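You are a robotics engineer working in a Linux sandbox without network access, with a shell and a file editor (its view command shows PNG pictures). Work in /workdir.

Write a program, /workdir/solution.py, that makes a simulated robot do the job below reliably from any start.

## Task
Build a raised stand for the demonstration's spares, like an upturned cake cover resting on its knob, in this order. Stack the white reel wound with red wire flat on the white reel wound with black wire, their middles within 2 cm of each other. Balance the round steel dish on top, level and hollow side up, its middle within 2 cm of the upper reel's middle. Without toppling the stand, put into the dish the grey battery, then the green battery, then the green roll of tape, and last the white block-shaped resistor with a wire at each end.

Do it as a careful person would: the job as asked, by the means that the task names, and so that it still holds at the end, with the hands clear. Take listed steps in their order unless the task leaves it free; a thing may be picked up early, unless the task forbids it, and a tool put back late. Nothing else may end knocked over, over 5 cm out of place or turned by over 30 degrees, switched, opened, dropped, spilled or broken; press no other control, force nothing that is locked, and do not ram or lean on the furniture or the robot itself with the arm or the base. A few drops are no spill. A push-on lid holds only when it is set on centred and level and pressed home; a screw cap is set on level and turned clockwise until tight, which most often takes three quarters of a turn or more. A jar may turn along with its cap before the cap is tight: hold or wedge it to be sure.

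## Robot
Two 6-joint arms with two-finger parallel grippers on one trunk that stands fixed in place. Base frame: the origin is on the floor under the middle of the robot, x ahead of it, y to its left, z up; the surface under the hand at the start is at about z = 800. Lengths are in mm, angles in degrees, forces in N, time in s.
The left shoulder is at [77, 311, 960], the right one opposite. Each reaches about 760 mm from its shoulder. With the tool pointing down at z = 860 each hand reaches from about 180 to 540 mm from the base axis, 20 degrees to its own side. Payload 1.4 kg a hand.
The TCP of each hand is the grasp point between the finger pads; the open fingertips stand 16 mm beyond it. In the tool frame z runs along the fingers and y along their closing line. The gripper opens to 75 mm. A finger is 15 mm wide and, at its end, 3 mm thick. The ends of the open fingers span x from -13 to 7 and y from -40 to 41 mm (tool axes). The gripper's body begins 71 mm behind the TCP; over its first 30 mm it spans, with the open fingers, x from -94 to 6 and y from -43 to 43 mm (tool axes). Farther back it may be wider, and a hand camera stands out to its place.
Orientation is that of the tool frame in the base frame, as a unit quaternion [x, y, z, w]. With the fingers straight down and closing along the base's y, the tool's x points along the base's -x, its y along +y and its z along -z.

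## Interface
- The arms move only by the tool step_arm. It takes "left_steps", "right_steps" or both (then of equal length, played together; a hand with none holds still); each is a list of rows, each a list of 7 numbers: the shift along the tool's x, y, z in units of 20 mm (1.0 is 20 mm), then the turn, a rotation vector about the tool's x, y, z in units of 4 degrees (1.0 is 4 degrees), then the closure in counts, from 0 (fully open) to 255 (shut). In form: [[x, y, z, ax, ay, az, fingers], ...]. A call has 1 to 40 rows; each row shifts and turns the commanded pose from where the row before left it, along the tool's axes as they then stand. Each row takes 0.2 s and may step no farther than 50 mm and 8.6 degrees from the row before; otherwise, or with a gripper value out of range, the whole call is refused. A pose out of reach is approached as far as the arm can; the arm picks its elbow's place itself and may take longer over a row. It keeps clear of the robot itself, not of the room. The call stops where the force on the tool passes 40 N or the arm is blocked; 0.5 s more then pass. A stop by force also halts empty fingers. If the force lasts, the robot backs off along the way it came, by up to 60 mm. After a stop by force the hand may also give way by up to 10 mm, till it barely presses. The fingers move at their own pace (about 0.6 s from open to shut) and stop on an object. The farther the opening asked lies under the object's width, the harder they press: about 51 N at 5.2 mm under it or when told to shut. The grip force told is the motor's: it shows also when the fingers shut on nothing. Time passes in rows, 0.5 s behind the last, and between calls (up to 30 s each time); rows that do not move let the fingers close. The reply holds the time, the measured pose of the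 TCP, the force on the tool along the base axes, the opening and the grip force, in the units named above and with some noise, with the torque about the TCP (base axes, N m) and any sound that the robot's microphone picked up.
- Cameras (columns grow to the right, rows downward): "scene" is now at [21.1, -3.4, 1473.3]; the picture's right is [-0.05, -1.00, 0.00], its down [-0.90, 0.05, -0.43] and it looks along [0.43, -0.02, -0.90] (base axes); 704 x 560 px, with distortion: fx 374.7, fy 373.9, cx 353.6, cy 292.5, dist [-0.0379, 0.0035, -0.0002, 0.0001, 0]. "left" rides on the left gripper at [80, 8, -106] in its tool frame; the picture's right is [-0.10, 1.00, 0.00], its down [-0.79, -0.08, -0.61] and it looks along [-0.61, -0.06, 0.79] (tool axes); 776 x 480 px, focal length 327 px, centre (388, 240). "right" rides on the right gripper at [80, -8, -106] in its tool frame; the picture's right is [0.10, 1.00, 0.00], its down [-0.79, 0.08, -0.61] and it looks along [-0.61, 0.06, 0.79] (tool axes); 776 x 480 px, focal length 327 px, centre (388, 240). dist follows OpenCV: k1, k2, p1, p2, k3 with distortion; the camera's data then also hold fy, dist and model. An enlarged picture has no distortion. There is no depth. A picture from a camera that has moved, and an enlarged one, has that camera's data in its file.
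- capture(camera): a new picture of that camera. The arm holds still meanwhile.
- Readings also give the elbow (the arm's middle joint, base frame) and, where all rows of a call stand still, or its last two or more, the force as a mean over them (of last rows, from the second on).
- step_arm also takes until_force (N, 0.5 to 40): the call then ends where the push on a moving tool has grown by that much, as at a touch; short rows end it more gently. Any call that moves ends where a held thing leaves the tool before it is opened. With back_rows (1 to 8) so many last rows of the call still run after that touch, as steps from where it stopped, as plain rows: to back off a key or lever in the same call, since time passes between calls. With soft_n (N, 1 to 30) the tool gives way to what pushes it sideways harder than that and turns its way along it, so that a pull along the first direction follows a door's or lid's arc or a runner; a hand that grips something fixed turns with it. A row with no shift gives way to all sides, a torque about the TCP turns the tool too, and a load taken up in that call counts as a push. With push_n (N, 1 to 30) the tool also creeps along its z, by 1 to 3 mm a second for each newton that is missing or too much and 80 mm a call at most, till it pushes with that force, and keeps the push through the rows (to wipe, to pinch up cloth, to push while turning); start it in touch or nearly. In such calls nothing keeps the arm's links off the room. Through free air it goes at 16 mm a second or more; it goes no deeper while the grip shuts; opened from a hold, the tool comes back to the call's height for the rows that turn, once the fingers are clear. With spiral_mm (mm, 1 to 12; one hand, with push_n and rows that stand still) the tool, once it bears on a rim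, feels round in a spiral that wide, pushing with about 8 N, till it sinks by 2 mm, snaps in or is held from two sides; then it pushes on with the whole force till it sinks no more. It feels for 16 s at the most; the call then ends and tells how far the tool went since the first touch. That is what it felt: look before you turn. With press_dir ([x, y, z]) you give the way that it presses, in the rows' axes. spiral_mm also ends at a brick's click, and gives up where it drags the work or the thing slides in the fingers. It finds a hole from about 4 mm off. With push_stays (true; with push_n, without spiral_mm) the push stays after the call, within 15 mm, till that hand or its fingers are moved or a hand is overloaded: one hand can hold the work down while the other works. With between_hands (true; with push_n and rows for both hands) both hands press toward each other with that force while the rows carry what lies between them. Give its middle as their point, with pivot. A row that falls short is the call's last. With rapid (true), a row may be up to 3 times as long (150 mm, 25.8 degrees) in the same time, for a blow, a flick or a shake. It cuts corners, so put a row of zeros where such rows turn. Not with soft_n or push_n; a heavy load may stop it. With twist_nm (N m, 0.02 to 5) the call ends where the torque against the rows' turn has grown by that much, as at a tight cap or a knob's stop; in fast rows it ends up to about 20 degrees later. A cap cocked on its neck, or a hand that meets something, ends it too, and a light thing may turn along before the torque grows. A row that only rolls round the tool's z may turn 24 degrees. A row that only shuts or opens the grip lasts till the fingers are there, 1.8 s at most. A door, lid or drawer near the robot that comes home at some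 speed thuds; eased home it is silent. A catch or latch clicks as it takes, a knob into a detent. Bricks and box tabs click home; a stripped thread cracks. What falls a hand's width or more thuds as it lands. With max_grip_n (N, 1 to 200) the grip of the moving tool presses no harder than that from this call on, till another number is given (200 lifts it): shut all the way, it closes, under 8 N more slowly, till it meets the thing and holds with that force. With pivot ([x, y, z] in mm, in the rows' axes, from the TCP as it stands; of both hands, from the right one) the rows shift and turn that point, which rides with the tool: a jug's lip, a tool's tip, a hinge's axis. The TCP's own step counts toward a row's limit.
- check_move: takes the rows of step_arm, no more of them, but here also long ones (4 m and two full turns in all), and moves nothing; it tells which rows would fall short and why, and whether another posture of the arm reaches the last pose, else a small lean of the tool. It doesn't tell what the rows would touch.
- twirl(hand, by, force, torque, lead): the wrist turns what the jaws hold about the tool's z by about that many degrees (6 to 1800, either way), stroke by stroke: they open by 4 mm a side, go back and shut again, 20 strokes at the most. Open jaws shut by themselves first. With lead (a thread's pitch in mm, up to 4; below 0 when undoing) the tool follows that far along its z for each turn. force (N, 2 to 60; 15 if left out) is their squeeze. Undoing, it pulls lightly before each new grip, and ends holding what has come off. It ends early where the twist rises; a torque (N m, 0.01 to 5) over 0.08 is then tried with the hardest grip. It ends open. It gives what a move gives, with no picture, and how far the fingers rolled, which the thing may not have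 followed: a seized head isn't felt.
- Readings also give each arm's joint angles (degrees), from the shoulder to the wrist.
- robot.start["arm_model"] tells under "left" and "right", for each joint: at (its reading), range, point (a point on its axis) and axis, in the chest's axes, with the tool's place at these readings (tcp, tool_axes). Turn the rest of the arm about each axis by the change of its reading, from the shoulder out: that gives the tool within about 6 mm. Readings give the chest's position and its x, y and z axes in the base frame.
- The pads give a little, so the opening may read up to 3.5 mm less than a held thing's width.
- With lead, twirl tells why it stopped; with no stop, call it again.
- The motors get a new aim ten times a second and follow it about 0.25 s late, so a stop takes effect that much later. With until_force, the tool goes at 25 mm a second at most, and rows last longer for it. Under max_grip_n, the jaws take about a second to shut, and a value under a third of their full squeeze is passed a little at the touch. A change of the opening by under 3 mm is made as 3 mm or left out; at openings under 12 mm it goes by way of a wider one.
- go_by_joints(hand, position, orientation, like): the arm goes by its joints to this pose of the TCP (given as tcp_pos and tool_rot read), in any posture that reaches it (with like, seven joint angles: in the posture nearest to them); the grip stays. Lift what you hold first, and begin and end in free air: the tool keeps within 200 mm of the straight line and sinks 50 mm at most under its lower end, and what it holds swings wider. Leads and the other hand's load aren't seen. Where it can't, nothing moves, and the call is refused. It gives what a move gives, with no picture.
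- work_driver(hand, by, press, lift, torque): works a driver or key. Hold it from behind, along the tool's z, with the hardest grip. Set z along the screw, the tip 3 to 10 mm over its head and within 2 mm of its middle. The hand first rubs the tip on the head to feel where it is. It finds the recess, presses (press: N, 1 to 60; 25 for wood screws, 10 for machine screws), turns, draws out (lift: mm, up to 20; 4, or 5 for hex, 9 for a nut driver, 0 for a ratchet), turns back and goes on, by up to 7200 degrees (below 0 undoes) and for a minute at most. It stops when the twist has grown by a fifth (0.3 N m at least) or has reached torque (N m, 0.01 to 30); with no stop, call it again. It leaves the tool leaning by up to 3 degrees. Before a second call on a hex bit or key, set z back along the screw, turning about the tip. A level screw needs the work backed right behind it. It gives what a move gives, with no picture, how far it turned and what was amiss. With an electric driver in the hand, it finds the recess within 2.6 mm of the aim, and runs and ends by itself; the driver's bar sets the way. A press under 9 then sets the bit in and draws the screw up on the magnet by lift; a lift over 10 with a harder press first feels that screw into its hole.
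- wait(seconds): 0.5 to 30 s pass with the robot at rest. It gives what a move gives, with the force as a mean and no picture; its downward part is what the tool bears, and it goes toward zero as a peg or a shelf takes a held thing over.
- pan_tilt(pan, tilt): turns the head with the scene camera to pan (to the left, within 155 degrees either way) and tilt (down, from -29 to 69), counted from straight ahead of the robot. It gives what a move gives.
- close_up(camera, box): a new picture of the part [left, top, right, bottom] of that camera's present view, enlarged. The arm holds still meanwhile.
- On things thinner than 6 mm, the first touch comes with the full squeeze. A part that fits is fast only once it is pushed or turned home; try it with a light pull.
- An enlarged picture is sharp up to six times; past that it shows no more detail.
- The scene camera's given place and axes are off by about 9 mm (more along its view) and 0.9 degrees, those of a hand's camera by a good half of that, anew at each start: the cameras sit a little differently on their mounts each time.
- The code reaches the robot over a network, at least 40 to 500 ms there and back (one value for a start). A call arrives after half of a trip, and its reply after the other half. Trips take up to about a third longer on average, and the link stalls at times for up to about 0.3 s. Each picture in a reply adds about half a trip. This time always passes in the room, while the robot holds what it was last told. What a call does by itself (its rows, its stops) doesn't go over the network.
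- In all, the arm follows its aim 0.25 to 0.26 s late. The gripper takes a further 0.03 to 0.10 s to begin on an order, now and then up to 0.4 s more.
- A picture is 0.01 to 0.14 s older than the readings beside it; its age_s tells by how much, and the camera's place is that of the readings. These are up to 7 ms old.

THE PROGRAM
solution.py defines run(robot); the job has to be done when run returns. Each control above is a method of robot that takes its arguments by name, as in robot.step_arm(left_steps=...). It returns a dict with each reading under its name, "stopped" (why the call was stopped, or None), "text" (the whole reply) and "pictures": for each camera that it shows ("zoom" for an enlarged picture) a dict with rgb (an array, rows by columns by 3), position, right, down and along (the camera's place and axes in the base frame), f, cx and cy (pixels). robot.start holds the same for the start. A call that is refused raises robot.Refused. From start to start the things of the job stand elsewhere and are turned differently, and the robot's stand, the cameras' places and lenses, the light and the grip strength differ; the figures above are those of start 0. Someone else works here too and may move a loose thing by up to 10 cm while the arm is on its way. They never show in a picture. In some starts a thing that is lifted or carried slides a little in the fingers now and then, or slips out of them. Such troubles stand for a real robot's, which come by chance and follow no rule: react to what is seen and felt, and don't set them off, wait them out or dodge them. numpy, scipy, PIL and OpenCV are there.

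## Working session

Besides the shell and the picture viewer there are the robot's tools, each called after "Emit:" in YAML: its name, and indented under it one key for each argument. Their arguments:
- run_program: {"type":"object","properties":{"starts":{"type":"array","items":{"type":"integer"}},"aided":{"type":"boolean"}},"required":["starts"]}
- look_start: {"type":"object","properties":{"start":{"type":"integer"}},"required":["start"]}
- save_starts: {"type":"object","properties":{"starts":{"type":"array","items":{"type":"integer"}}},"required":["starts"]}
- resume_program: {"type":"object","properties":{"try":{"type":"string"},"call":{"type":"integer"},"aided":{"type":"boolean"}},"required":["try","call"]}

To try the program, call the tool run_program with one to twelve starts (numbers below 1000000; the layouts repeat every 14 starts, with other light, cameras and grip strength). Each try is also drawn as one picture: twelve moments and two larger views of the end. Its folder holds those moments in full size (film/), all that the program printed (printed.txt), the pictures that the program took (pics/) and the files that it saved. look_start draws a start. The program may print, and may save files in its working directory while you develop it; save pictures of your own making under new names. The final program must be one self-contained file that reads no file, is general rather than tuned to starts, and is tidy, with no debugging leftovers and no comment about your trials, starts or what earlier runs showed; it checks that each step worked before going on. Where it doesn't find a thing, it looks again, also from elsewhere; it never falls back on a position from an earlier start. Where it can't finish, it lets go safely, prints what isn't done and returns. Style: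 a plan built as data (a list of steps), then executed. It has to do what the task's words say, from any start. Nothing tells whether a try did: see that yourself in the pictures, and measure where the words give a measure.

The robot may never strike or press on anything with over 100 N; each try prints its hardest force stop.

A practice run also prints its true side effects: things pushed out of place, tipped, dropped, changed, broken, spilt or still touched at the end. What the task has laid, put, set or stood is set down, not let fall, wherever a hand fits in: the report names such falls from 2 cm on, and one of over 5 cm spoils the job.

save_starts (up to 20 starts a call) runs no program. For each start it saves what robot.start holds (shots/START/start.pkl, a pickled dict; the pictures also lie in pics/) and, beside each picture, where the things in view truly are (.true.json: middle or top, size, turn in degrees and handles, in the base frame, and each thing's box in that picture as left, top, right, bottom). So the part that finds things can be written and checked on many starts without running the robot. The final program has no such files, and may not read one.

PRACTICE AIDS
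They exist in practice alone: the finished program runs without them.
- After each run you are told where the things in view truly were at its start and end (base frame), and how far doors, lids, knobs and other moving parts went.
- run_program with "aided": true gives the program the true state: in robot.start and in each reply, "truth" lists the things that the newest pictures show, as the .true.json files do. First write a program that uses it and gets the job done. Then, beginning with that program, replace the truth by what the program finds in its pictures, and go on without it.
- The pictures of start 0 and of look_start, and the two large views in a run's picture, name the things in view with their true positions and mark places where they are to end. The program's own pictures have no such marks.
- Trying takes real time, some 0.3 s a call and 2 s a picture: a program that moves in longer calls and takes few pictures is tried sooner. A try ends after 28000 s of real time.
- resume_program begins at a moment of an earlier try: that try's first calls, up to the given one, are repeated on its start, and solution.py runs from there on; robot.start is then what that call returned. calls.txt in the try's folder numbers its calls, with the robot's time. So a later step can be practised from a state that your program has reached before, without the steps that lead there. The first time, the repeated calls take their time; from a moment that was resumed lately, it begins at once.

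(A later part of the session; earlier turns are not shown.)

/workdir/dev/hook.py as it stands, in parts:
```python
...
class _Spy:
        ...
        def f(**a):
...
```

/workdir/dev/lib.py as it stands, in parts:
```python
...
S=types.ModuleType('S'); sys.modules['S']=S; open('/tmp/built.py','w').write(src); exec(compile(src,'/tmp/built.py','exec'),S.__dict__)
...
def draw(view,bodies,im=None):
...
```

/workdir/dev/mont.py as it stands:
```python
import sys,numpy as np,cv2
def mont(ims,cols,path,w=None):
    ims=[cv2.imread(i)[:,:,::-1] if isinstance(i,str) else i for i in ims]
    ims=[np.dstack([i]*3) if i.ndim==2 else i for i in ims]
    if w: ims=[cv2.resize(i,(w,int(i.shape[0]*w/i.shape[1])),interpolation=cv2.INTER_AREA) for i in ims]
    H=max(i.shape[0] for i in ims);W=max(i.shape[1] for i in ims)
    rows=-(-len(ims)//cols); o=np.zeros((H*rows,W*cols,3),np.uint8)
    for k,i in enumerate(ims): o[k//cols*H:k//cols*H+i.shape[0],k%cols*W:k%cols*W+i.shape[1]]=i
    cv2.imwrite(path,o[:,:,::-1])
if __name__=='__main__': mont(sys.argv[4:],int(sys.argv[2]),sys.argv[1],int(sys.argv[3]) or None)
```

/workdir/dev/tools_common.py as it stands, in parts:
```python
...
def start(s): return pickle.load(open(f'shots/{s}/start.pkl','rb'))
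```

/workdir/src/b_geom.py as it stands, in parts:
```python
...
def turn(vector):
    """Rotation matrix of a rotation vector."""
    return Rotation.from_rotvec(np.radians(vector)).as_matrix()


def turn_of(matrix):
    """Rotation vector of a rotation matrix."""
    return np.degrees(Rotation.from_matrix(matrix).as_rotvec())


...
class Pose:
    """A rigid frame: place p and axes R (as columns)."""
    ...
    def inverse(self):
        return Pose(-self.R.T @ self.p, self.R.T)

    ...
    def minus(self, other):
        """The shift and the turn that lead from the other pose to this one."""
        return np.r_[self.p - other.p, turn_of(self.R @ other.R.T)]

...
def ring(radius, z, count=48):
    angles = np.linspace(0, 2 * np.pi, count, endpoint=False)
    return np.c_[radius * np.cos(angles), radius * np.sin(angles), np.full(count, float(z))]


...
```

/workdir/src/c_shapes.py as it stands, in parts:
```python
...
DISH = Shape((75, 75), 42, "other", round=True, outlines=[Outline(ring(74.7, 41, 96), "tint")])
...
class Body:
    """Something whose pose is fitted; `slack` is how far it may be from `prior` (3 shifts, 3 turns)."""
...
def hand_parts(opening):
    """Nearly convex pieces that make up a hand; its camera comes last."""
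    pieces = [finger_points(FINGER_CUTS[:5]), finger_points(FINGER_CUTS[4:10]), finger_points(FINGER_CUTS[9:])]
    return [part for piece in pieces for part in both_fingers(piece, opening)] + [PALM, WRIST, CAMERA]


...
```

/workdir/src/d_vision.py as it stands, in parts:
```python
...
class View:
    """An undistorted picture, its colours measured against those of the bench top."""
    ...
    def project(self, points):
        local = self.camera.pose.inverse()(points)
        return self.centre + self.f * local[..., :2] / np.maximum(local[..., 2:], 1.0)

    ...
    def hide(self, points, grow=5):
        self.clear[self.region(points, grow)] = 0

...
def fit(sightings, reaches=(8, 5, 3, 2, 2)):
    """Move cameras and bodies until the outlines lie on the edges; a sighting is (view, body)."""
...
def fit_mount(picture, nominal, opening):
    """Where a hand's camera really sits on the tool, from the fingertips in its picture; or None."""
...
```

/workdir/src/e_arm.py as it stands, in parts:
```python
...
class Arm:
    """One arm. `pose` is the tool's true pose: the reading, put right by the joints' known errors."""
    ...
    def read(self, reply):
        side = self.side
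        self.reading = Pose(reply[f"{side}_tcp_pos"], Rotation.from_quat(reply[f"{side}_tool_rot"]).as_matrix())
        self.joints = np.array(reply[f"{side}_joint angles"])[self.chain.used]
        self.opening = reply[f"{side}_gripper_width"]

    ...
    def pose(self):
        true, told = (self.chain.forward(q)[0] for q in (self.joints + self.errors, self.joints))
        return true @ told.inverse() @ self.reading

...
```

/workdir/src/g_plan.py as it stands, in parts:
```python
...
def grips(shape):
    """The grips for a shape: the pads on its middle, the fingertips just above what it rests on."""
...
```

View /tmp/m.png

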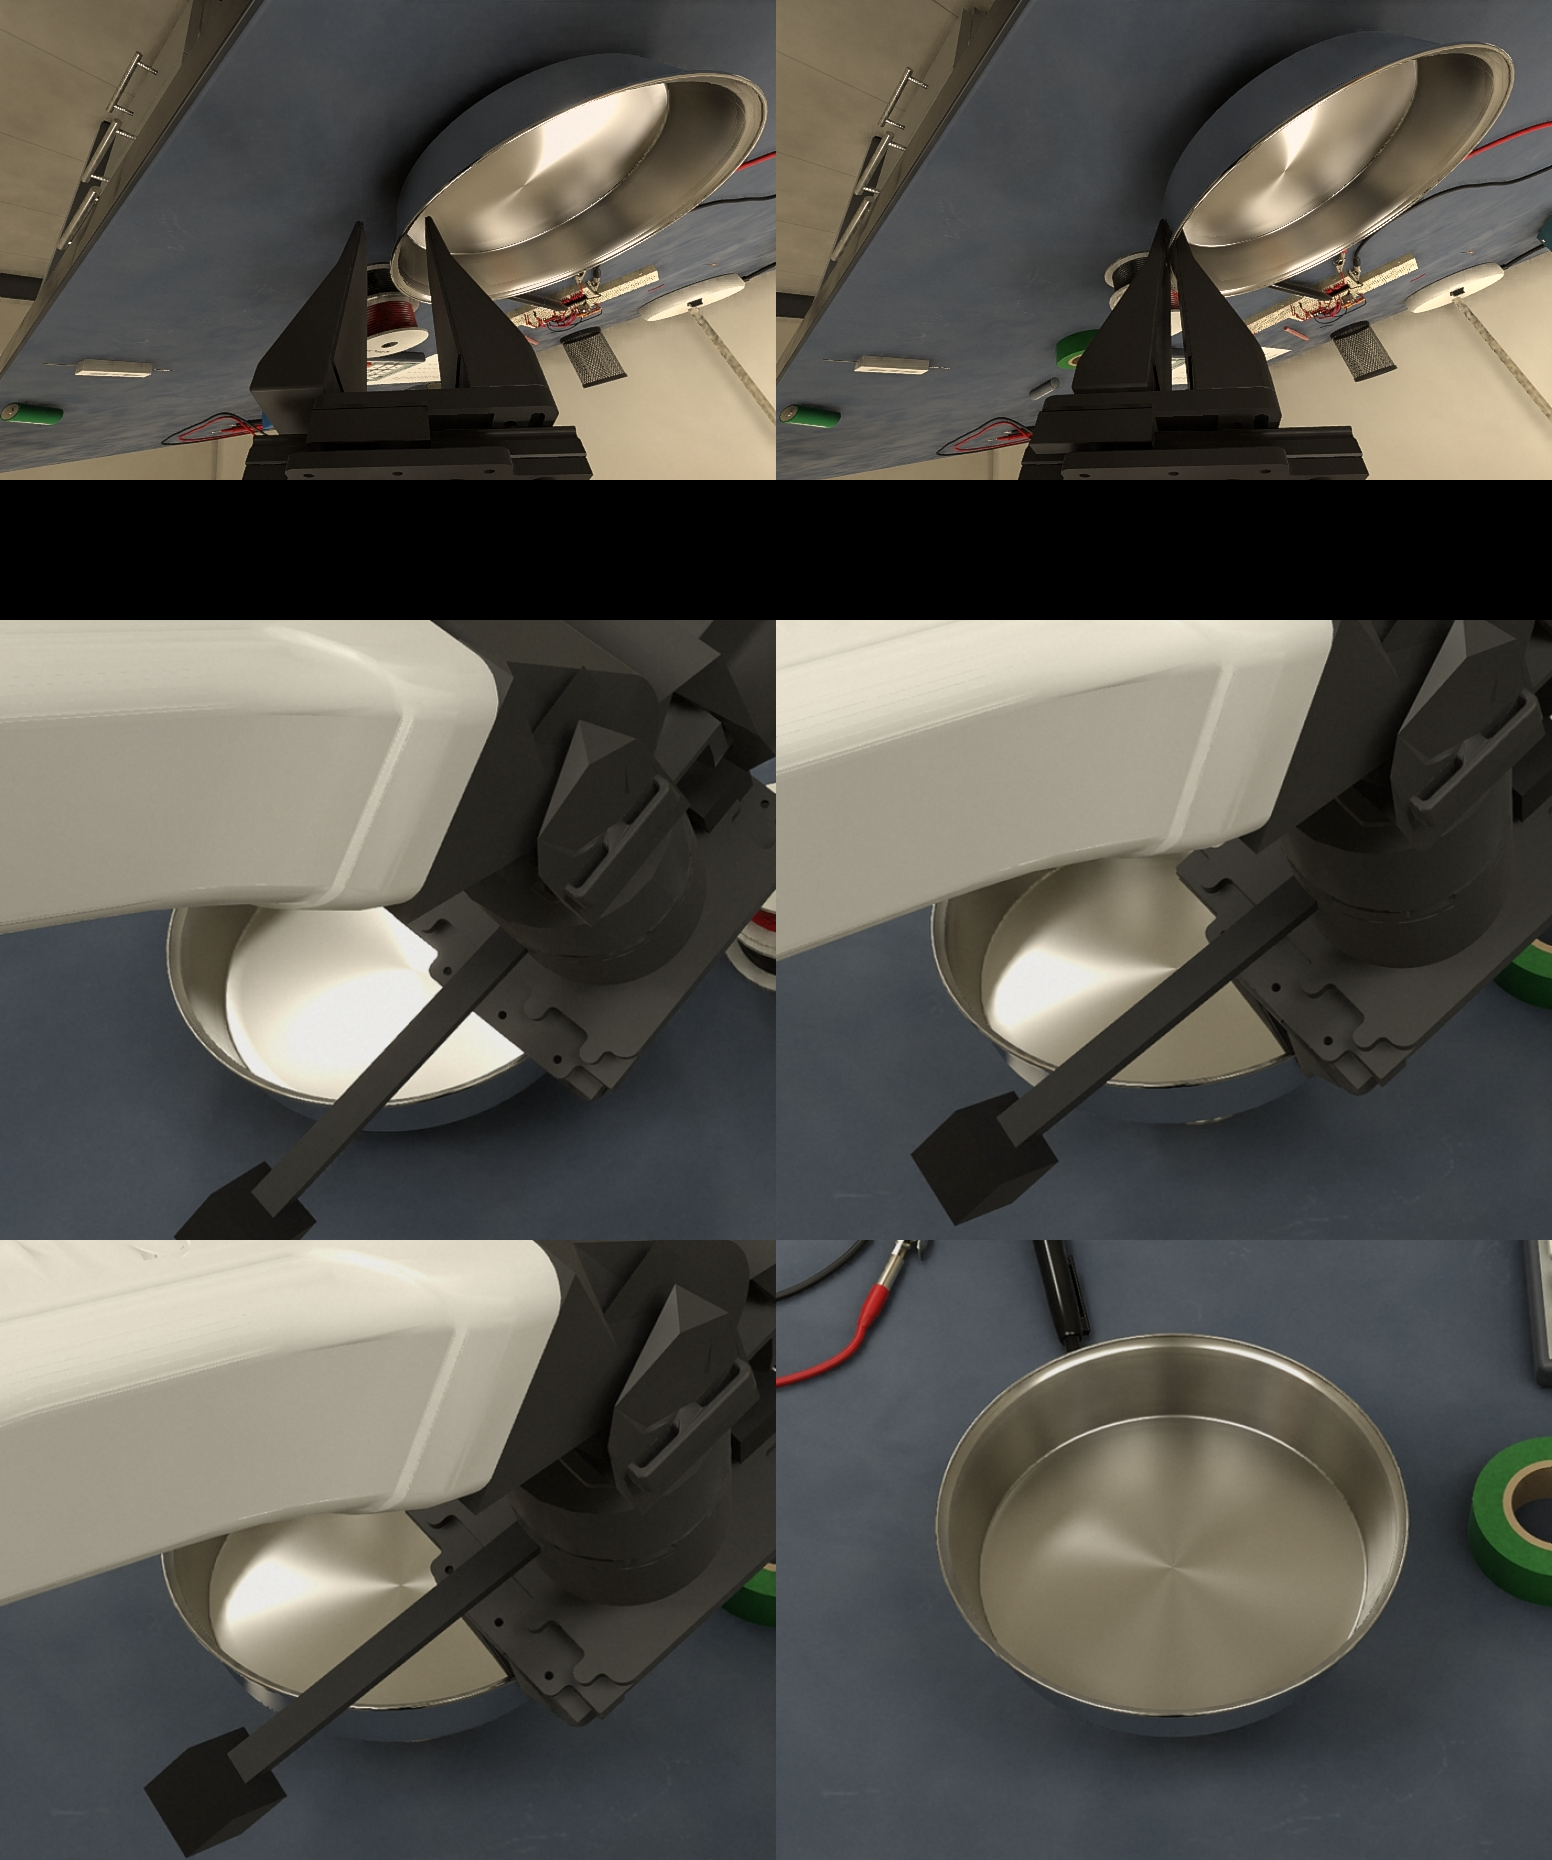

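View /tmp/m2.png

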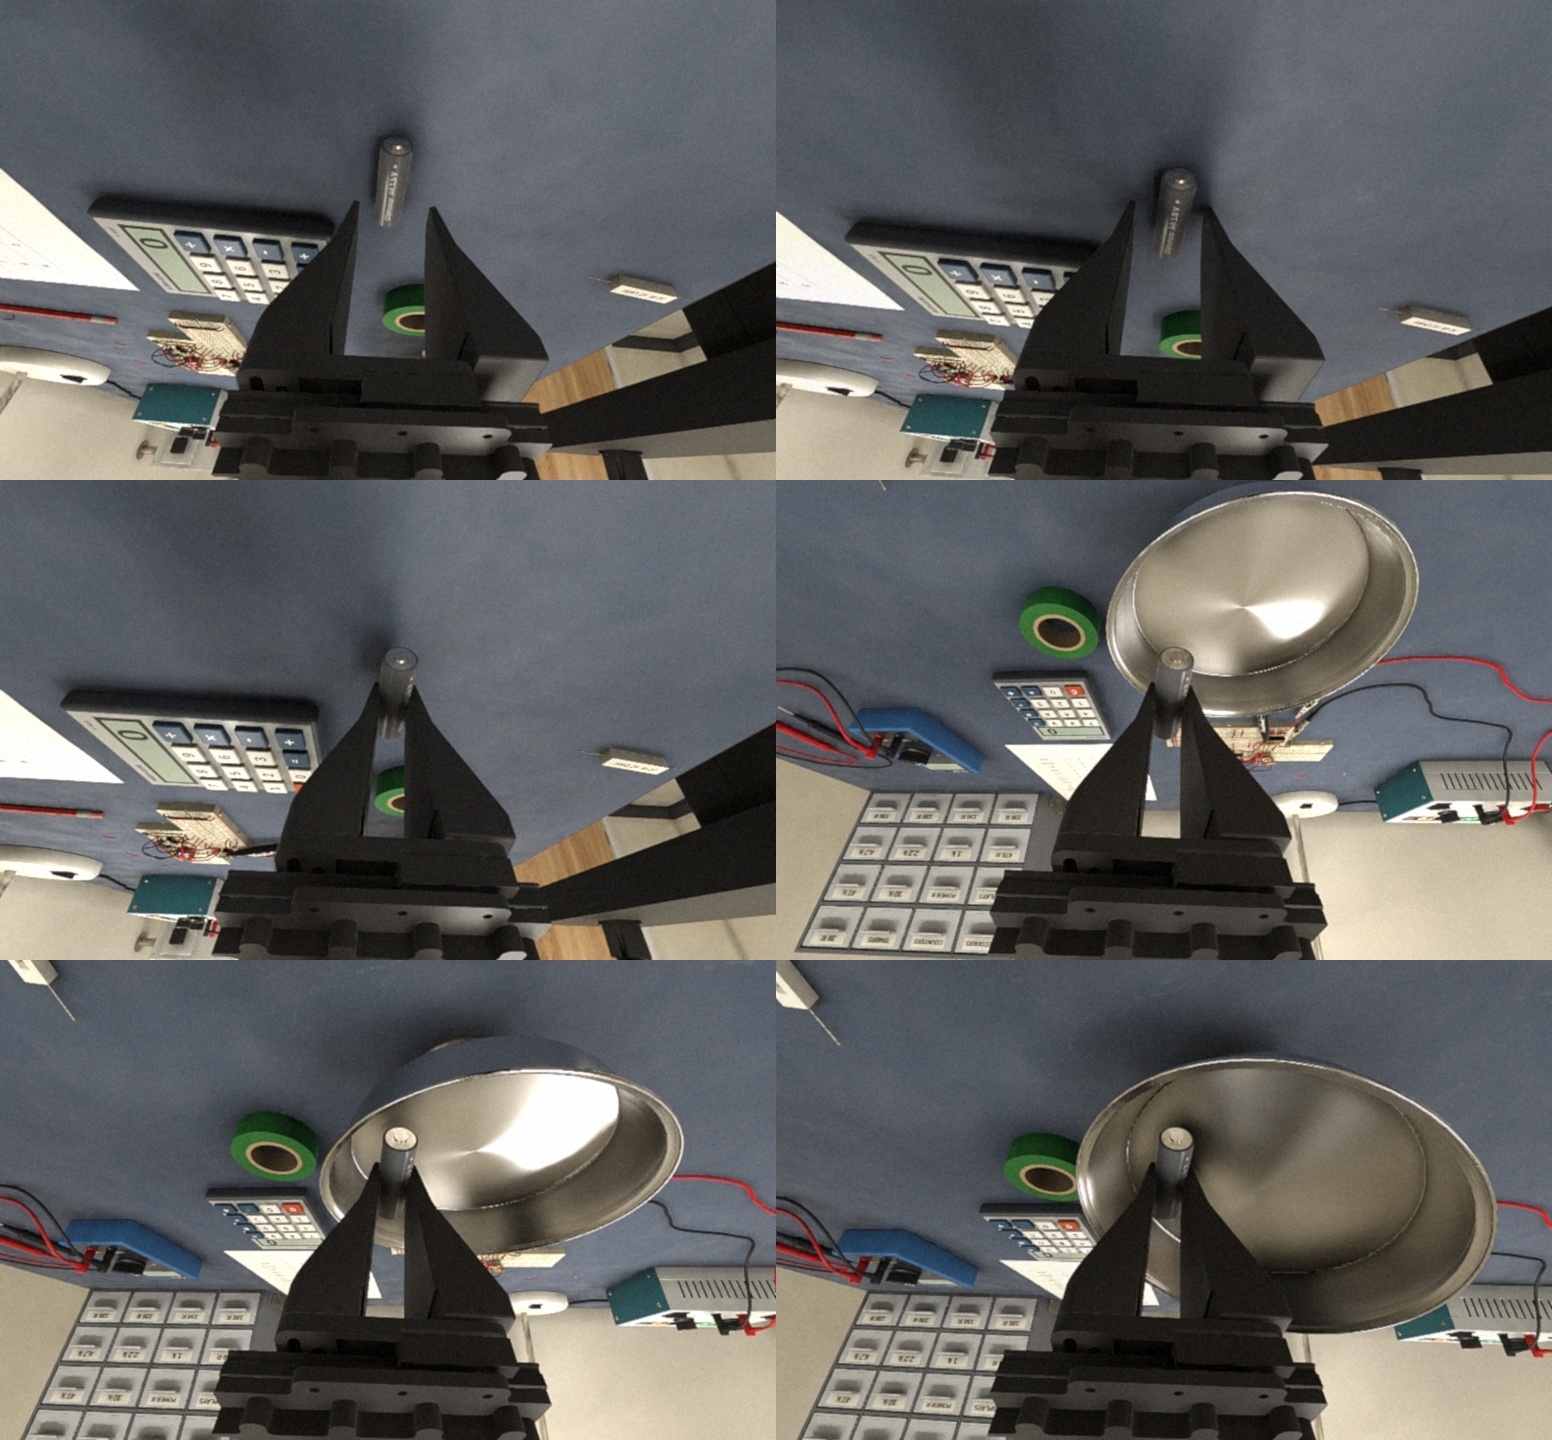

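```bash
cd /workdir && grep -E "^\[(103|106|113|148|151) " runs/007_start0/printed.txt | sed 's/.*load/load/' ; cat > /tmp/a.py <<'E'
import pickle,numpy as np
from lib import *
L=pickle.load(open('runs/007_start0/log.pkl','rb'))
for i in list(range(48,74))+list(range(102,121)):
    k,a,r=L[i-1]
    T={t['name']:t for t in r.get('truth') or []}
    s='left' if i<80 else 'right'
    o=f"{i} {k} {r.get(s+'_tcp_pos')} F{r.get(s+'_ft_force')} w{r.get(s+'_gripper_width')}"
    for n in ('steel parts dish','grey penlight cell' if i>80 else 'red reel of hook-up wire'):
        if n in T: t=T[n]; o+=f" | {n[:5]} {t['centre']} {t['foot_top_z']} tilt {t['tilt']}"
    print(o)
print(L[100][2]['truth'])
E
./py /tmp/a.py
```

```text
load False d[0. 0. 0. 0. 0. 0.] at [453.  -36.  918.7] tilt 0.7 | true [438.0, -30.0, 929.0] z916 tilt 43 yaw 171.0
load False d[0. 0. 0. 0. 0. 0.] at [450.1 -36.2 874.6] tilt 0.4 | true [436.0, -30.0, 884.0] z871 tilt 43 yaw 171.0
load False d[0. 0. 0. 0. 0. 0.] at [449.  -37.7 853.4] tilt 0.7 | true [435.0, -32.0, 863.0] z850 tilt 44 yaw 171.0
load True d[-0.8  0.   0.1 -0.1 -1.2 -0. ] at [498.3  -2.9 925.5] tilt 1.1 | true [504.0, -7.0, 932.0] z922 tilt 6 yaw -108.0
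load True d[-2.7 -0.1 -1.  -0.   7.5 -0.3] at [497.9   1.3 874.9] tilt 7.5 | true [503.0, -5.0, 878.0] z869 tilt 5 yaw -108.0
48 step_arm [379.7, 78.6, 835.0] F[-0.2, 0.0, 1.4] w27.5 | steel [430.0, 130.0, 821.0] [800.0, 842.0] tilt 0 | red r [457.0, 7.0, 836.0] [824.0, 848.0] tilt 0
49 capture None FNone wNone | steel [430.0, 130.0, 821.0] [800.0, 842.0] tilt 0 | red r [457.0, 7.0, 836.0] [824.0, 848.0] tilt 0
50 step_arm [387.4, 81.2, 839.2] F[-0.7, -1.7, 4.0] w2.4 | steel [432.0, 132.0, 823.0] [796.0, 850.0] tilt 3 | red r [457.0, 7.0, 836.0] [824.0, 848.0] tilt 0
51 step_arm [378.2, 84.5, 852.4] F[0.9, 0.6, -5.8] w2.4 | steel [422.0, 136.0, 832.0] [801.0, 864.0] tilt 6 | red r [457.0, 7.0, 836.0] [824.0, 848.0] tilt 0
52 capture None FNone wNone | steel [422.0, 136.0, 832.0] [801.0, 864.0] tilt 6 | red r [457.0, 7.0, 836.0] [824.0, 848.0] tilt 0
53 close_up None FNone wNone | steel [422.0, 136.0, 832.0] [801.0, 864.0] tilt 6 | red r [457.0, 7.0, 836.0] [824.0, 848.0] tilt 0
54 step_arm [389.1, -27.8, 910.4] F[-3.7, 4.8, -3.9] w2.4 | steel [441.0, 12.0, 885.0] [848.0, 922.0] tilt 9 | red r [457.0, 7.0, 836.0] [824.0, 848.0] tilt 0
55 close_up None FNone wNone | steel [441.0, 12.0, 885.0] [848.0, 922.0] tilt 9 | red r [457.0, 7.0, 836.0] [824.0, 848.0] tilt 0
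56 step_arm [393.6, -28.3, 896.2] F[0.7, -1.3, 0.7] w2.4 | steel [446.0, 12.0, 873.0] [839.0, 908.0] tilt 8 | red r [461.0, 8.0, 839.0] [822.0, 855.0] tilt 8
57 step_arm [394.9, -28.2, 895.3] F[-3.6, 4.2, -0.5] w2.4 | steel [448.0, 12.0, 873.0] [839.0, 907.0] tilt 7 | red r [462.0, 7.0, 838.0] [822.0, 855.0] tilt 7
58 step_arm [396.7, -29.5, 895.1] F[0.6, 0.0, 0.8] w2.4 | steel [450.0, 11.0, 873.0] [839.0, 906.0] tilt 7 | red r [464.0, 6.0, 838.0] [822.0, 855.0] tilt 7
59 close_up None FNone wNone | steel [450.0, 11.0, 873.0] [839.0, 906.0] tilt 7 | red r [464.0, 6.0, 838.0] [822.0, 855.0] tilt 7
60 step_arm [399.1, -28.9, 892.1] F[2.1, -3.9, 2.8] w2.4 | steel [452.0, 12.0, 872.0] [840.0, 903.0] tilt 6 | red r [468.0, 8.0, 837.0] [822.0, 853.0] tilt 6
61 step_arm [398.2, -29.2, 890.1] F[0.5, -1.9, 4.9] w2.4 | steel [452.0, 11.0, 871.0] [841.0, 901.0] tilt 5 | red r [467.0, 7.0, 837.0] [822.0, 852.0] tilt 5
62 step_arm [398.3, -28.9, 889.6] F[0.6, -1.1, 6.1] w2.4 | steel [451.0, 11.0, 871.0] [842.0, 900.0] tilt 5 | red r [467.0, 7.0, 837.0] [822.0, 852.0] tilt 5
63 step_arm [398.1, -28.9, 889.4] F[-1.2, -0.3, 5.8] w2.4 | steel [451.0, 11.0, 871.0] [842.0, 900.0] tilt 5 | red r [467.0, 7.0, 837.0] [822.0, 852.0] tilt 5
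64 step_arm [398.0, -28.9, 889.3] F[0.1, -1.2, 6.1] w2.4 | steel [451.0, 11.0, 871.0] [842.0, 900.0] tilt 5 | red r [467.0, 7.0, 837.0] [822.0, 852.0] tilt 5
65 step_arm [397.5, -28.6, 889.4] F[1.0, -3.4, 6.9] w2.4 | steel [451.0, 11.0, 871.0] [842.0, 900.0] tilt 4 | red r [467.0, 7.0, 837.0] [822.0, 852.0] tilt 4
66 close_up None FNone wNone | steel [451.0, 11.0, 871.0] [842.0, 900.0] tilt 4 | red r [467.0, 7.0, 837.0] [822.0, 852.0] tilt 4
67 step_arm [396.9, -29.1, 889.1] F[-0.3, -2.5, 7.3] w2.4 | steel [451.0, 11.0, 871.0] [842.0, 900.0] tilt 4 | red r [467.0, 7.0, 837.0] [822.0, 852.0] tilt 4
68 step_arm [396.4, -29.6, 889.1] F[1.6, -2.5, 5.7] w2.4 | steel [451.0, 11.0, 871.0] [842.0, 900.0] tilt 4 | red r [467.0, 7.0, 837.0] [822.0, 852.0] tilt 4
69 step_arm [396.4, -29.7, 889.1] F[1.3, -1.9, 7.6] w2.4 | steel [451.0, 11.0, 871.0] [842.0, 900.0] tilt 4 | red r [467.0, 7.0, 837.0] [822.0, 852.0] tilt 4
70 step_arm [396.1, -29.2, 889.0] F[2.3, -1.8, 6.0] w2.4 | steel [451.0, 12.0, 871.0] [842.0, 900.0] tilt 4 | red r [467.0, 8.0, 837.0] [822.0, 852.0] tilt 4
71 step_arm [396.1, -29.2, 888.9] F[-2.4, 1.5, 6.1] w2.4 | steel [451.0, 12.0, 871.0] [842.0, 900.0] tilt 4 | red r [467.0, 8.0, 837.0] [822.0, 852.0] tilt 4
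72 step_arm [387.3, -35.9, 880.8] F[-0.4, 0.3, 2.1] w24.5 | steel [450.0, 11.0, 869.0] [846.0, 891.0] tilt 1 | red r [468.0, 8.0, 836.0] [824.0, 849.0] tilt 1
73 step_arm [387.2, -37.1, 941.7] F[1.6, -1.1, -1.8] w24.5 | steel [450.0, 10.0, 869.0] [848.0, 890.0] tilt 0 | red r [468.0, 8.0, 836.0] [824.0, 848.0] tilt 0
102 step_arm [436.9, -34.2, 937.9] F[-1.9, -2.6, -2.1] w12.9 | steel [450.0, 10.0, 869.0] [848.0, 890.0] tilt 0 | grey  [438.0, -30.0, 929.0] [916.0, 942.0] tilt 43
103 capture None FNone wNone | steel [450.0, 10.0, 869.0] [848.0, 890.0] tilt 0 | grey  [438.0, -30.0, 929.0] [916.0, 942.0] tilt 43
104 step_arm [433.8, -34.8, 895.4] F[0.9, 0.0, 1.1] w12.9 | steel [450.0, 10.0, 869.0] [848.0, 890.0] tilt 0 | grey  [435.0, -31.0, 887.0] [874.0, 899.0] tilt 44
105 step_arm [434.2, -33.5, 893.1] F[2.4, 1.5, 1.5] w12.9 | steel [450.0, 10.0, 869.0] [848.0, 890.0] tilt 0 | grey  [436.0, -30.0, 884.0] [871.0, 897.0] tilt 43
106 capture None FNone wNone | steel [450.0, 10.0, 869.0] [848.0, 890.0] tilt 0 | grey  [436.0, -30.0, 884.0] [871.0, 897.0] tilt 43
107 step_arm [434.4, -33.1, 878.2] F[0.8, -0.1, 1.8] w12.9 | steel [449.0, 10.0, 869.0] [843.0, 895.0] tilt 3 | grey  [436.0, -29.0, 870.0] [857.0, 883.0] tilt 43
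108 step_arm [433.9, -33.2, 875.2] F[-1.0, -0.8, 2.2] w12.9 | steel [447.0, 9.0, 870.0] [836.0, 905.0] tilt 8 | grey  [436.0, -30.0, 867.0] [854.0, 880.0] tilt 44
109 step_arm [433.6, -33.7, 874.4] F[-0.5, -2.0, 3.1] w12.9 | steel [447.0, 9.0, 871.0] [831.0, 910.0] tilt 10 | grey  [435.0, -30.0, 866.0] [853.0, 879.0] tilt 44
110 step_arm [433.1, -33.8, 873.5] F[-4.2, -3.1, 3.7] w12.9 | steel [446.0, 8.0, 871.0] [828.0, 914.0] tilt 13 | grey  [435.0, -30.0, 865.0] [852.0, 878.0] tilt 44
111 step_arm [433.3, -34.3, 872.4] F[-3.9, -3.2, 4.8] w12.9 | steel [445.0, 7.0, 872.0] [823.0, 920.0] tilt 16 | grey  [435.0, -31.0, 864.0] [851.0, 878.0] tilt 44
112 step_arm [433.0, -34.6, 870.8] F[-3.1, -3.4, 4.8] w12.9 | steel [444.0, 4.0, 873.0] [816.0, 931.0] tilt 21 | grey  [435.0, -32.0, 863.0] [850.0, 876.0] tilt 44
113 capture None FNone wNone | steel [444.0, 4.0, 873.0] [816.0, 931.0] tilt 21 | grey  [435.0, -32.0, 863.0] [850.0, 876.0] tilt 44
114 step_arm [433.4, -34.9, 868.4] F[-4.2, -4.6, 3.2] w12.9 | steel [440.0, 0.0, 874.0] [802.0, 946.0] tilt 31 | grey  [436.0, -32.0, 860.0] [847.0, 873.0] tilt 45
115 step_arm [432.3, -32.0, 866.7] F[-4.3, -3.1, 0.5] w13.3 | steel [423.0, -11.0, 840.0] [770.0, 910.0] tilt 31 | grey  [434.0, -29.0, 858.0] [845.0, 871.0] tilt 44
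116 step_arm [432.2, -30.7, 864.3] F[-2.1, -1.4, 0.2] w13.3 | steel [426.0, -15.0, 839.0] [780.0, 897.0] tilt 29 | grey  [434.0, -27.0, 855.0] [842.0, 868.0] tilt 44
117 step_arm [432.6, -31.0, 864.5] F[-1.4, -1.7, -0.2] w13.3 | steel [425.0, -14.0, 839.0] [779.0, 898.0] tilt 29 | grey  [434.0, -27.0, 855.0] [842.0, 868.0] tilt 44
118 step_arm [433.3, -31.4, 864.8] F[-0.2, -0.7, -0.4] w13.3 | steel [425.0, -14.0, 839.0] [779.0, 898.0] tilt 29 | grey  [434.0, -27.0, 855.0] [843.0, 868.0] tilt 44
119 step_arm [433.2, -31.1, 864.9] F[1.5, 1.0, -1.9] w21.1 | steel [425.0, -14.0, 839.0] [779.0, 898.0] tilt 29 | grey  [403.0, -54.0, 815.0] [801.0, 829.0] tilt 52
120 step_arm [433.6, -32.4, 928.6] F[-0.5, 0.2, -1.3] w21.1 | steel [425.0, -14.0, 839.0] [779.0, 898.0] tilt 29 | grey  [403.0, -54.0, 815.0] [801.0, 829.0] tilt 52
[{'name': 'red reel of hook-up wire', 'centre': [468.0, 8.0, 836.0], 'size': [54.0, 54.0, 24.0], 'yaw': 177.0, 'tilt': 0, 'foot_top_z': [824.0, 848.0]}, {'name': 'black reel of hook-up wire', 'centre': [454.0, 7.0, 812.0], 'size': [54.0, 54.0, 24.0], 'yaw': 18.0, 'tilt': 0, 'foot_top_z': [800.0, 824.0]}, {'name': 'steel parts dish', 'centre': [450.0, 10.0, 869.0], 'size': [150.0, 146.0, 42.0], 'yaw': -98.0, 'tilt': 0, 'foot_top_z': [848.0, 890.0]}, {'name': 'grey penlight cell', 'centre': [535.0, -264.0, 824.0], 'size': [50.0, 14.0, 14.0], 'yaw': -91.0, 'tilt': 43, 'foot_top_z': [814.0, 834.0]}, {'name': 'green penlight cell', 'centre': [335.0, -314.0, 807.0], 'size': [50.0, 14.0, 14.0], 'yaw': 136.0, 'tilt': 0, 'foot_top_z': [800.0, 814.0]}, {'name': 'insulating tape', 'centre': [507.0, -126.0, 809.0], 'size': [62.0, 62.0, 19.0], 'yaw': -50.0, 'tilt': 0, 'foot_top_z': [800.0, 819.0]}, {'name': 'cement power resistor', 'centre': [359.0, -188.0, 804.0], 'size':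 [90.0, 10.0, 9.0], 'yaw': -11.0, 'tilt': 0, 'foot_top_z': [800.0, 809.0]}, {'name': 'calculator plus key', 'centre': [591.0, -210.0, 816.0], 'handles': [[591.0, -210.0, 818.0]], 'moves': 'slides', 'axis': [0.0, 0.0, -1.0], 'now': -0.0, 'shut_open': [0.0, 2.0]}, {'name': 'calculator minus key', 'centre': [614.0, -210.0, 816.0], 'handles': [[614.0, -210.0, 818.0]], 'moves': 'slides', 'axis': [0.0, 0.0, -1.0], 'now': -0.0, 'shut_open': [0.0, 2.0]}, {'name': 'calculator equals key', 'centre': [591.0, -187.0, 816.0], 'handles': [[591.0, -187.0, 818.0]], 'moves': 'slides', 'axis': [0.0, 0.0, -1.0], 'now': -0.0, 'shut_open': [0.0, 2.0]}, {'name': 'calculator three key', 'centre': [614.0, -187.0, 816.0], 'handles': [[614.0, -187.0, 818.0]], 'moves': 'slides', 'axis': [0.0, 0.0, -1.0], 'now': -0.0, 'shut_open': [0.0, 2.0]}, {'name': 'calculator times key', 'centre': [636.0, -210.0, 816.0], 'handles': [[636.0, -210.0, 818.0]], 'moves': 'slides', 'axis': [0.0, 0.0, -1.0], 'now': -0.0, 'shut_open': [0.0, 2.0]}, {'name': 'calculator zero key', 'centre': [591.0, -164.0, 816.0], 'handles': [[591.0, -164.0, 818.0]], 'moves': 'slides', 'axis': [0.0, 0.0, -1.0], 'now': -0.0, 'shut_open': [0.0, 2.0]}, {'name': 'calculator six key', 'centre': [636.0, -187.0, 816.0], 'handles': [[636.0, -187.0, 818.0]], 'moves': 'slides', 'axis': [0.0, 0.0, -1.0], 'now': -0.0, 'shut_open': [0.0, 2.0]}, {'name': 'calculator two key', 'centre': [614.0, -164.0, 816.0], 'handles': [[614.0, -164.0, 818.0]], 'moves': 'slides', 'axis': [0.0, 0.0, -1.0], 'now': -0.0, 'shut_open': [0.0, 2.0]}, {'name': 'calculator divide key', 'centre': [659.0, -210.0, 816.0], 'handles': [[659.0, -210.0, 818.0]], 'moves': 'slides', 'axis': [0.0, 0.0, -1.0], 'now': -0.0, 'shut_open': [0.0, 2.0]}]
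```

```bash
cd /workdir && cat >> dev/lib.py <<'E'
import json,os
from PIL import Image
def load_run(run):
    """log entries with the rgb put back into the pictures"""
    L=pickle.load(open(f'{run}/log.pkl','rb'))
    files=[f for f in sorted(glob.glob(f'{run}/pics/*.png')) if not os.path.basename(f).startswith('000_')]
    metas=[(f,json.load(open(f[:-4]+'.json'))) for f in files]
    k=0
    for i,(c,a,r) in enumerate(L):
        if c in('capture','close_up'):
            for cam,p in r['pictures'].items():
                while not metas[k][0].endswith(cam+'.png'): k+=1
                p['file']=metas[k][0]; p['rgb']=np.array(Image.open(metas[k][0]).convert('RGB')); k+=1
    return L
def last_reading(L,i):
    while 't' not in L[i][2] or 'left_tcp_pos' not in L[i][2]: i-=1
    return L[i][2]
class Dummy:
    def __init__(s,start): s.start=start
E
cat > /tmp/a.py <<'E'
from lib import *
from tools_common import *
L=load_run('runs/007_start0')
st=start(0)
arm=S.Arm(Dummy(st),'left')
for i in (18,20,23,26):
    arm.read(last_reading(L,i)); print(L[i][2]['pictures']['left']['file'], arm.opening, S.fit_mount(L[i][2]['pictures']['left'],arm.mount,arm.opening).minus(arm.mount))
arm.read(last_reading(L,18)); mount=S.fit_mount(L[18][2]['pictures']['left'],arm.mount,arm.opening)
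ims=[]
for i in (48,51):
    pic=L[i][2]['pictures']['left']; arm.read(last_reading(L,i)); print(pic['file'])
    v=S.View(pic,S.Body(mount))
    for part in S.hand_parts(arm.opening)[:6]: v.hide(part,4)
    g=[g for g in S.grips(S.DISH)]
    gr=g[3]; 
    b=S.Body(gr.tool.inverse(),(10,10,10,10,10,10),S.DISH.outlines)
    ims.append(draw(v,[b]))
    S.fit([(v,b)],(24,16,10,6,4,3,2)); print(b.match,b.seen,b.pose.inverse().p,S.turn_of(b.pose.inverse().R@S.DOWN),gr.tool.p,S.turn_of(gr.tool.R@S.DOWN))
    ims.append(draw(v,[b]))
    ims.append(np.dstack([np.clip(v.channels['tint']*400+50,0,255).astype(np.uint8)]*3))
mont(ims,3,'/tmp/m.png',660)
E
cat dev/mont.py dev/tools_common.py; ./py /tmp/a.py
```

```text
import sys,numpy as np,cv2
def mont(ims,cols,path,w=None):
    ims=[cv2.imread(i)[:,:,::-1] if isinstance(i,str) else i for i in ims]
    ims=[np.dstack([i]*3) if i.ndim==2 else i for i in ims]
    if w: ims=[cv2.resize(i,(w,int(i.shape[0]*w/i.shape[1])),interpolation=cv2.INTER_AREA) for i in ims]
    H=max(i.shape[0] for i in ims);W=max(i.shape[1] for i in ims)
    rows=-(-len(ims)//cols); o=np.zeros((H*rows,W*cols,3),np.uint8)
    for k,i in enumerate(ims): o[k//cols*H:k//cols*H+i.shape[0],k%cols*W:k%cols*W+i.shape[1]]=i
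    cv2.imwrite(path,o[:,:,::-1])
if __name__=='__main__': mont(sys.argv[4:],int(sys.argv[2]),sys.argv[1],int(sys.argv[3]) or None)
import json,pickle,glob,numpy as np
def truth(s):
    d={}
    for c in ['scene','right','left']:
        try:
            for t in json.load(open(f'shots/{s}/pics/000_{c}.true.json'))['things']:
                d.setdefault(t['name'],t)
        except FileNotFoundError: pass
    return d
def start(s): return pickle.load(open(f'shots/{s}/start.pkl','rb'))
runs/007_start0/pics/022_left.png 75.1 [ 7.33 -1.88  0.81  0.31  0.06 -0.3 ]
runs/007_start0/pics/024_left.png 72.1 [ 7.32 -1.92  0.61  0.33  0.08 -0.34]
runs/007_start0/pics/028_left.png 72.1 [ 7.33 -1.89  0.5   0.32  0.07 -0.31]
runs/007_start0/pics/031_left.png 72.1 [ 7.35 -1.93  0.55  0.32  0.07 -0.33]
runs/007_start0/pics/058_left.png
0.8440366972477065 0.9083333333333333 [ -8.01 -71.5   36.42] [ 11.19 -20.45   0.66] [ -6.07 -70.89  35.73] [ 11.88 -19.93   2.09]
runs/007_start0/pics/061_left.png
0.3617021276595745 0.7833333333333333 [ -5.54 -76.66  39.83] [ 10.41 -20.52  -2.28] [ -6.07 -70.89  35.73] [ 11.88 -19.93   2.09]
```

View /tmp/m.png

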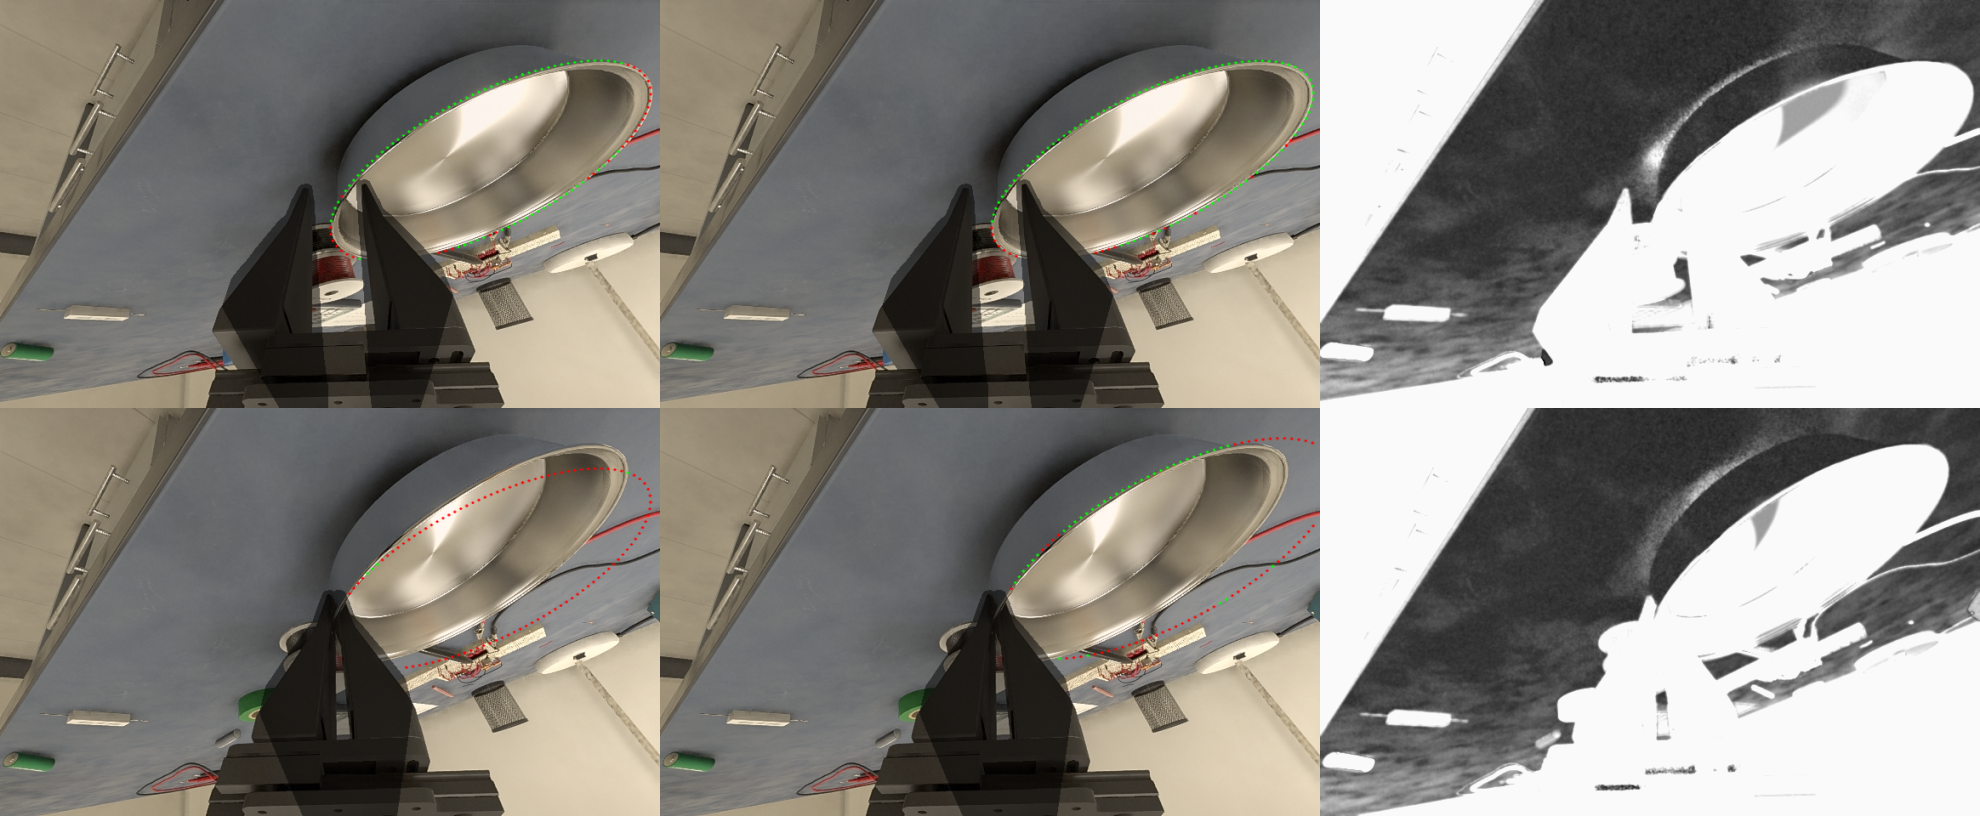

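```bash
cd /workdir && cat > /tmp/a.py <<'E'
from lib import *
from tools_common import *
L=load_run('runs/007_start0')
st=start(0)
arm=S.Arm(Dummy(st),'left')
arm.read(last_reading(L,18)); mount=S.fit_mount(L[18][2]['pictures']['left'],arm.mount,arm.opening)
ims=[]
for i in (48,51):
    pic=L[i][2]['pictures']['left']; arm.read(last_reading(L,i)); print(pic['file'])
    v=S.View(pic,S.Body(mount))
    for part in S.hand_parts(arm.opening)[:6]: v.hide(part,4)
    gr=[g for g in S.grips(S.DISH)][3]
    best=None
    for a in range(-16,17,4):
      for c in (-8,0,8):
        p=S.Pose(R=S.turn((a,c,0)))@gr.tool.inverse()
        b=S.Body(p,(10,10,10,10,10,10),S.DISH.outlines)
        S.fit([(v,b)],(24,16,10,6,4,3,2))
        if best is None or b.match>best.match: best=b
    b=best
    t=b.pose.inverse()
    print(b.match,b.seen,t.p,'up in tool',b.pose.R[:,2],'nominal',gr.tool.R[2], 'centre in tool',b.pose.p, gr.tool.inverse().p)
    im=draw(v,[b]); im=cv2.resize(im,None,fx=2.5,fy=2.5,interpolation=cv2.INTER_CUBIC)
    for r,z,c in ((63,2,(255,255,0)),(70,39,(0,255,255)),(66,0,(255,0,255))):
        for q in v.project(b.pose(S.ring(r,z,120))): cv2.circle(im,(int((q[0]+.5)*2.5),int((q[1]+.5)*2.5)),1,c,-1)
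    q=v.project(b.pose([0,0,2]));cv2.circle(im,(int((q[0]+.5)*2.5),int((q[1]+.5)*2.5)),3,(255,0,0),-1)
    ims.append(im[50:850,800:1940])
mont(ims,1,'/tmp/m.png')
E
./py /tmp/a.py
```

```text
runs/007_start0/pics/058_left.png
0.8532110091743119 0.9083333333333333 [ -7.73 -71.5   36.38] up in tool [-0.35  0.19 -0.92] nominal [-0.34  0.2  -0.92] centre in tool [ 6.85 62.9  49.93] [ 6.52 61.92 49.61]
runs/007_start0/pics/061_left.png
0.8910891089108911 0.8416666666666667 [  6.16 -69.31  35.26] up in tool [-0.36  0.31 -0.88] nominal [-0.34  0.2  -0.92] centre in tool [13.28 54.75 53.96] [ 6.52 61.92 49.61]
```

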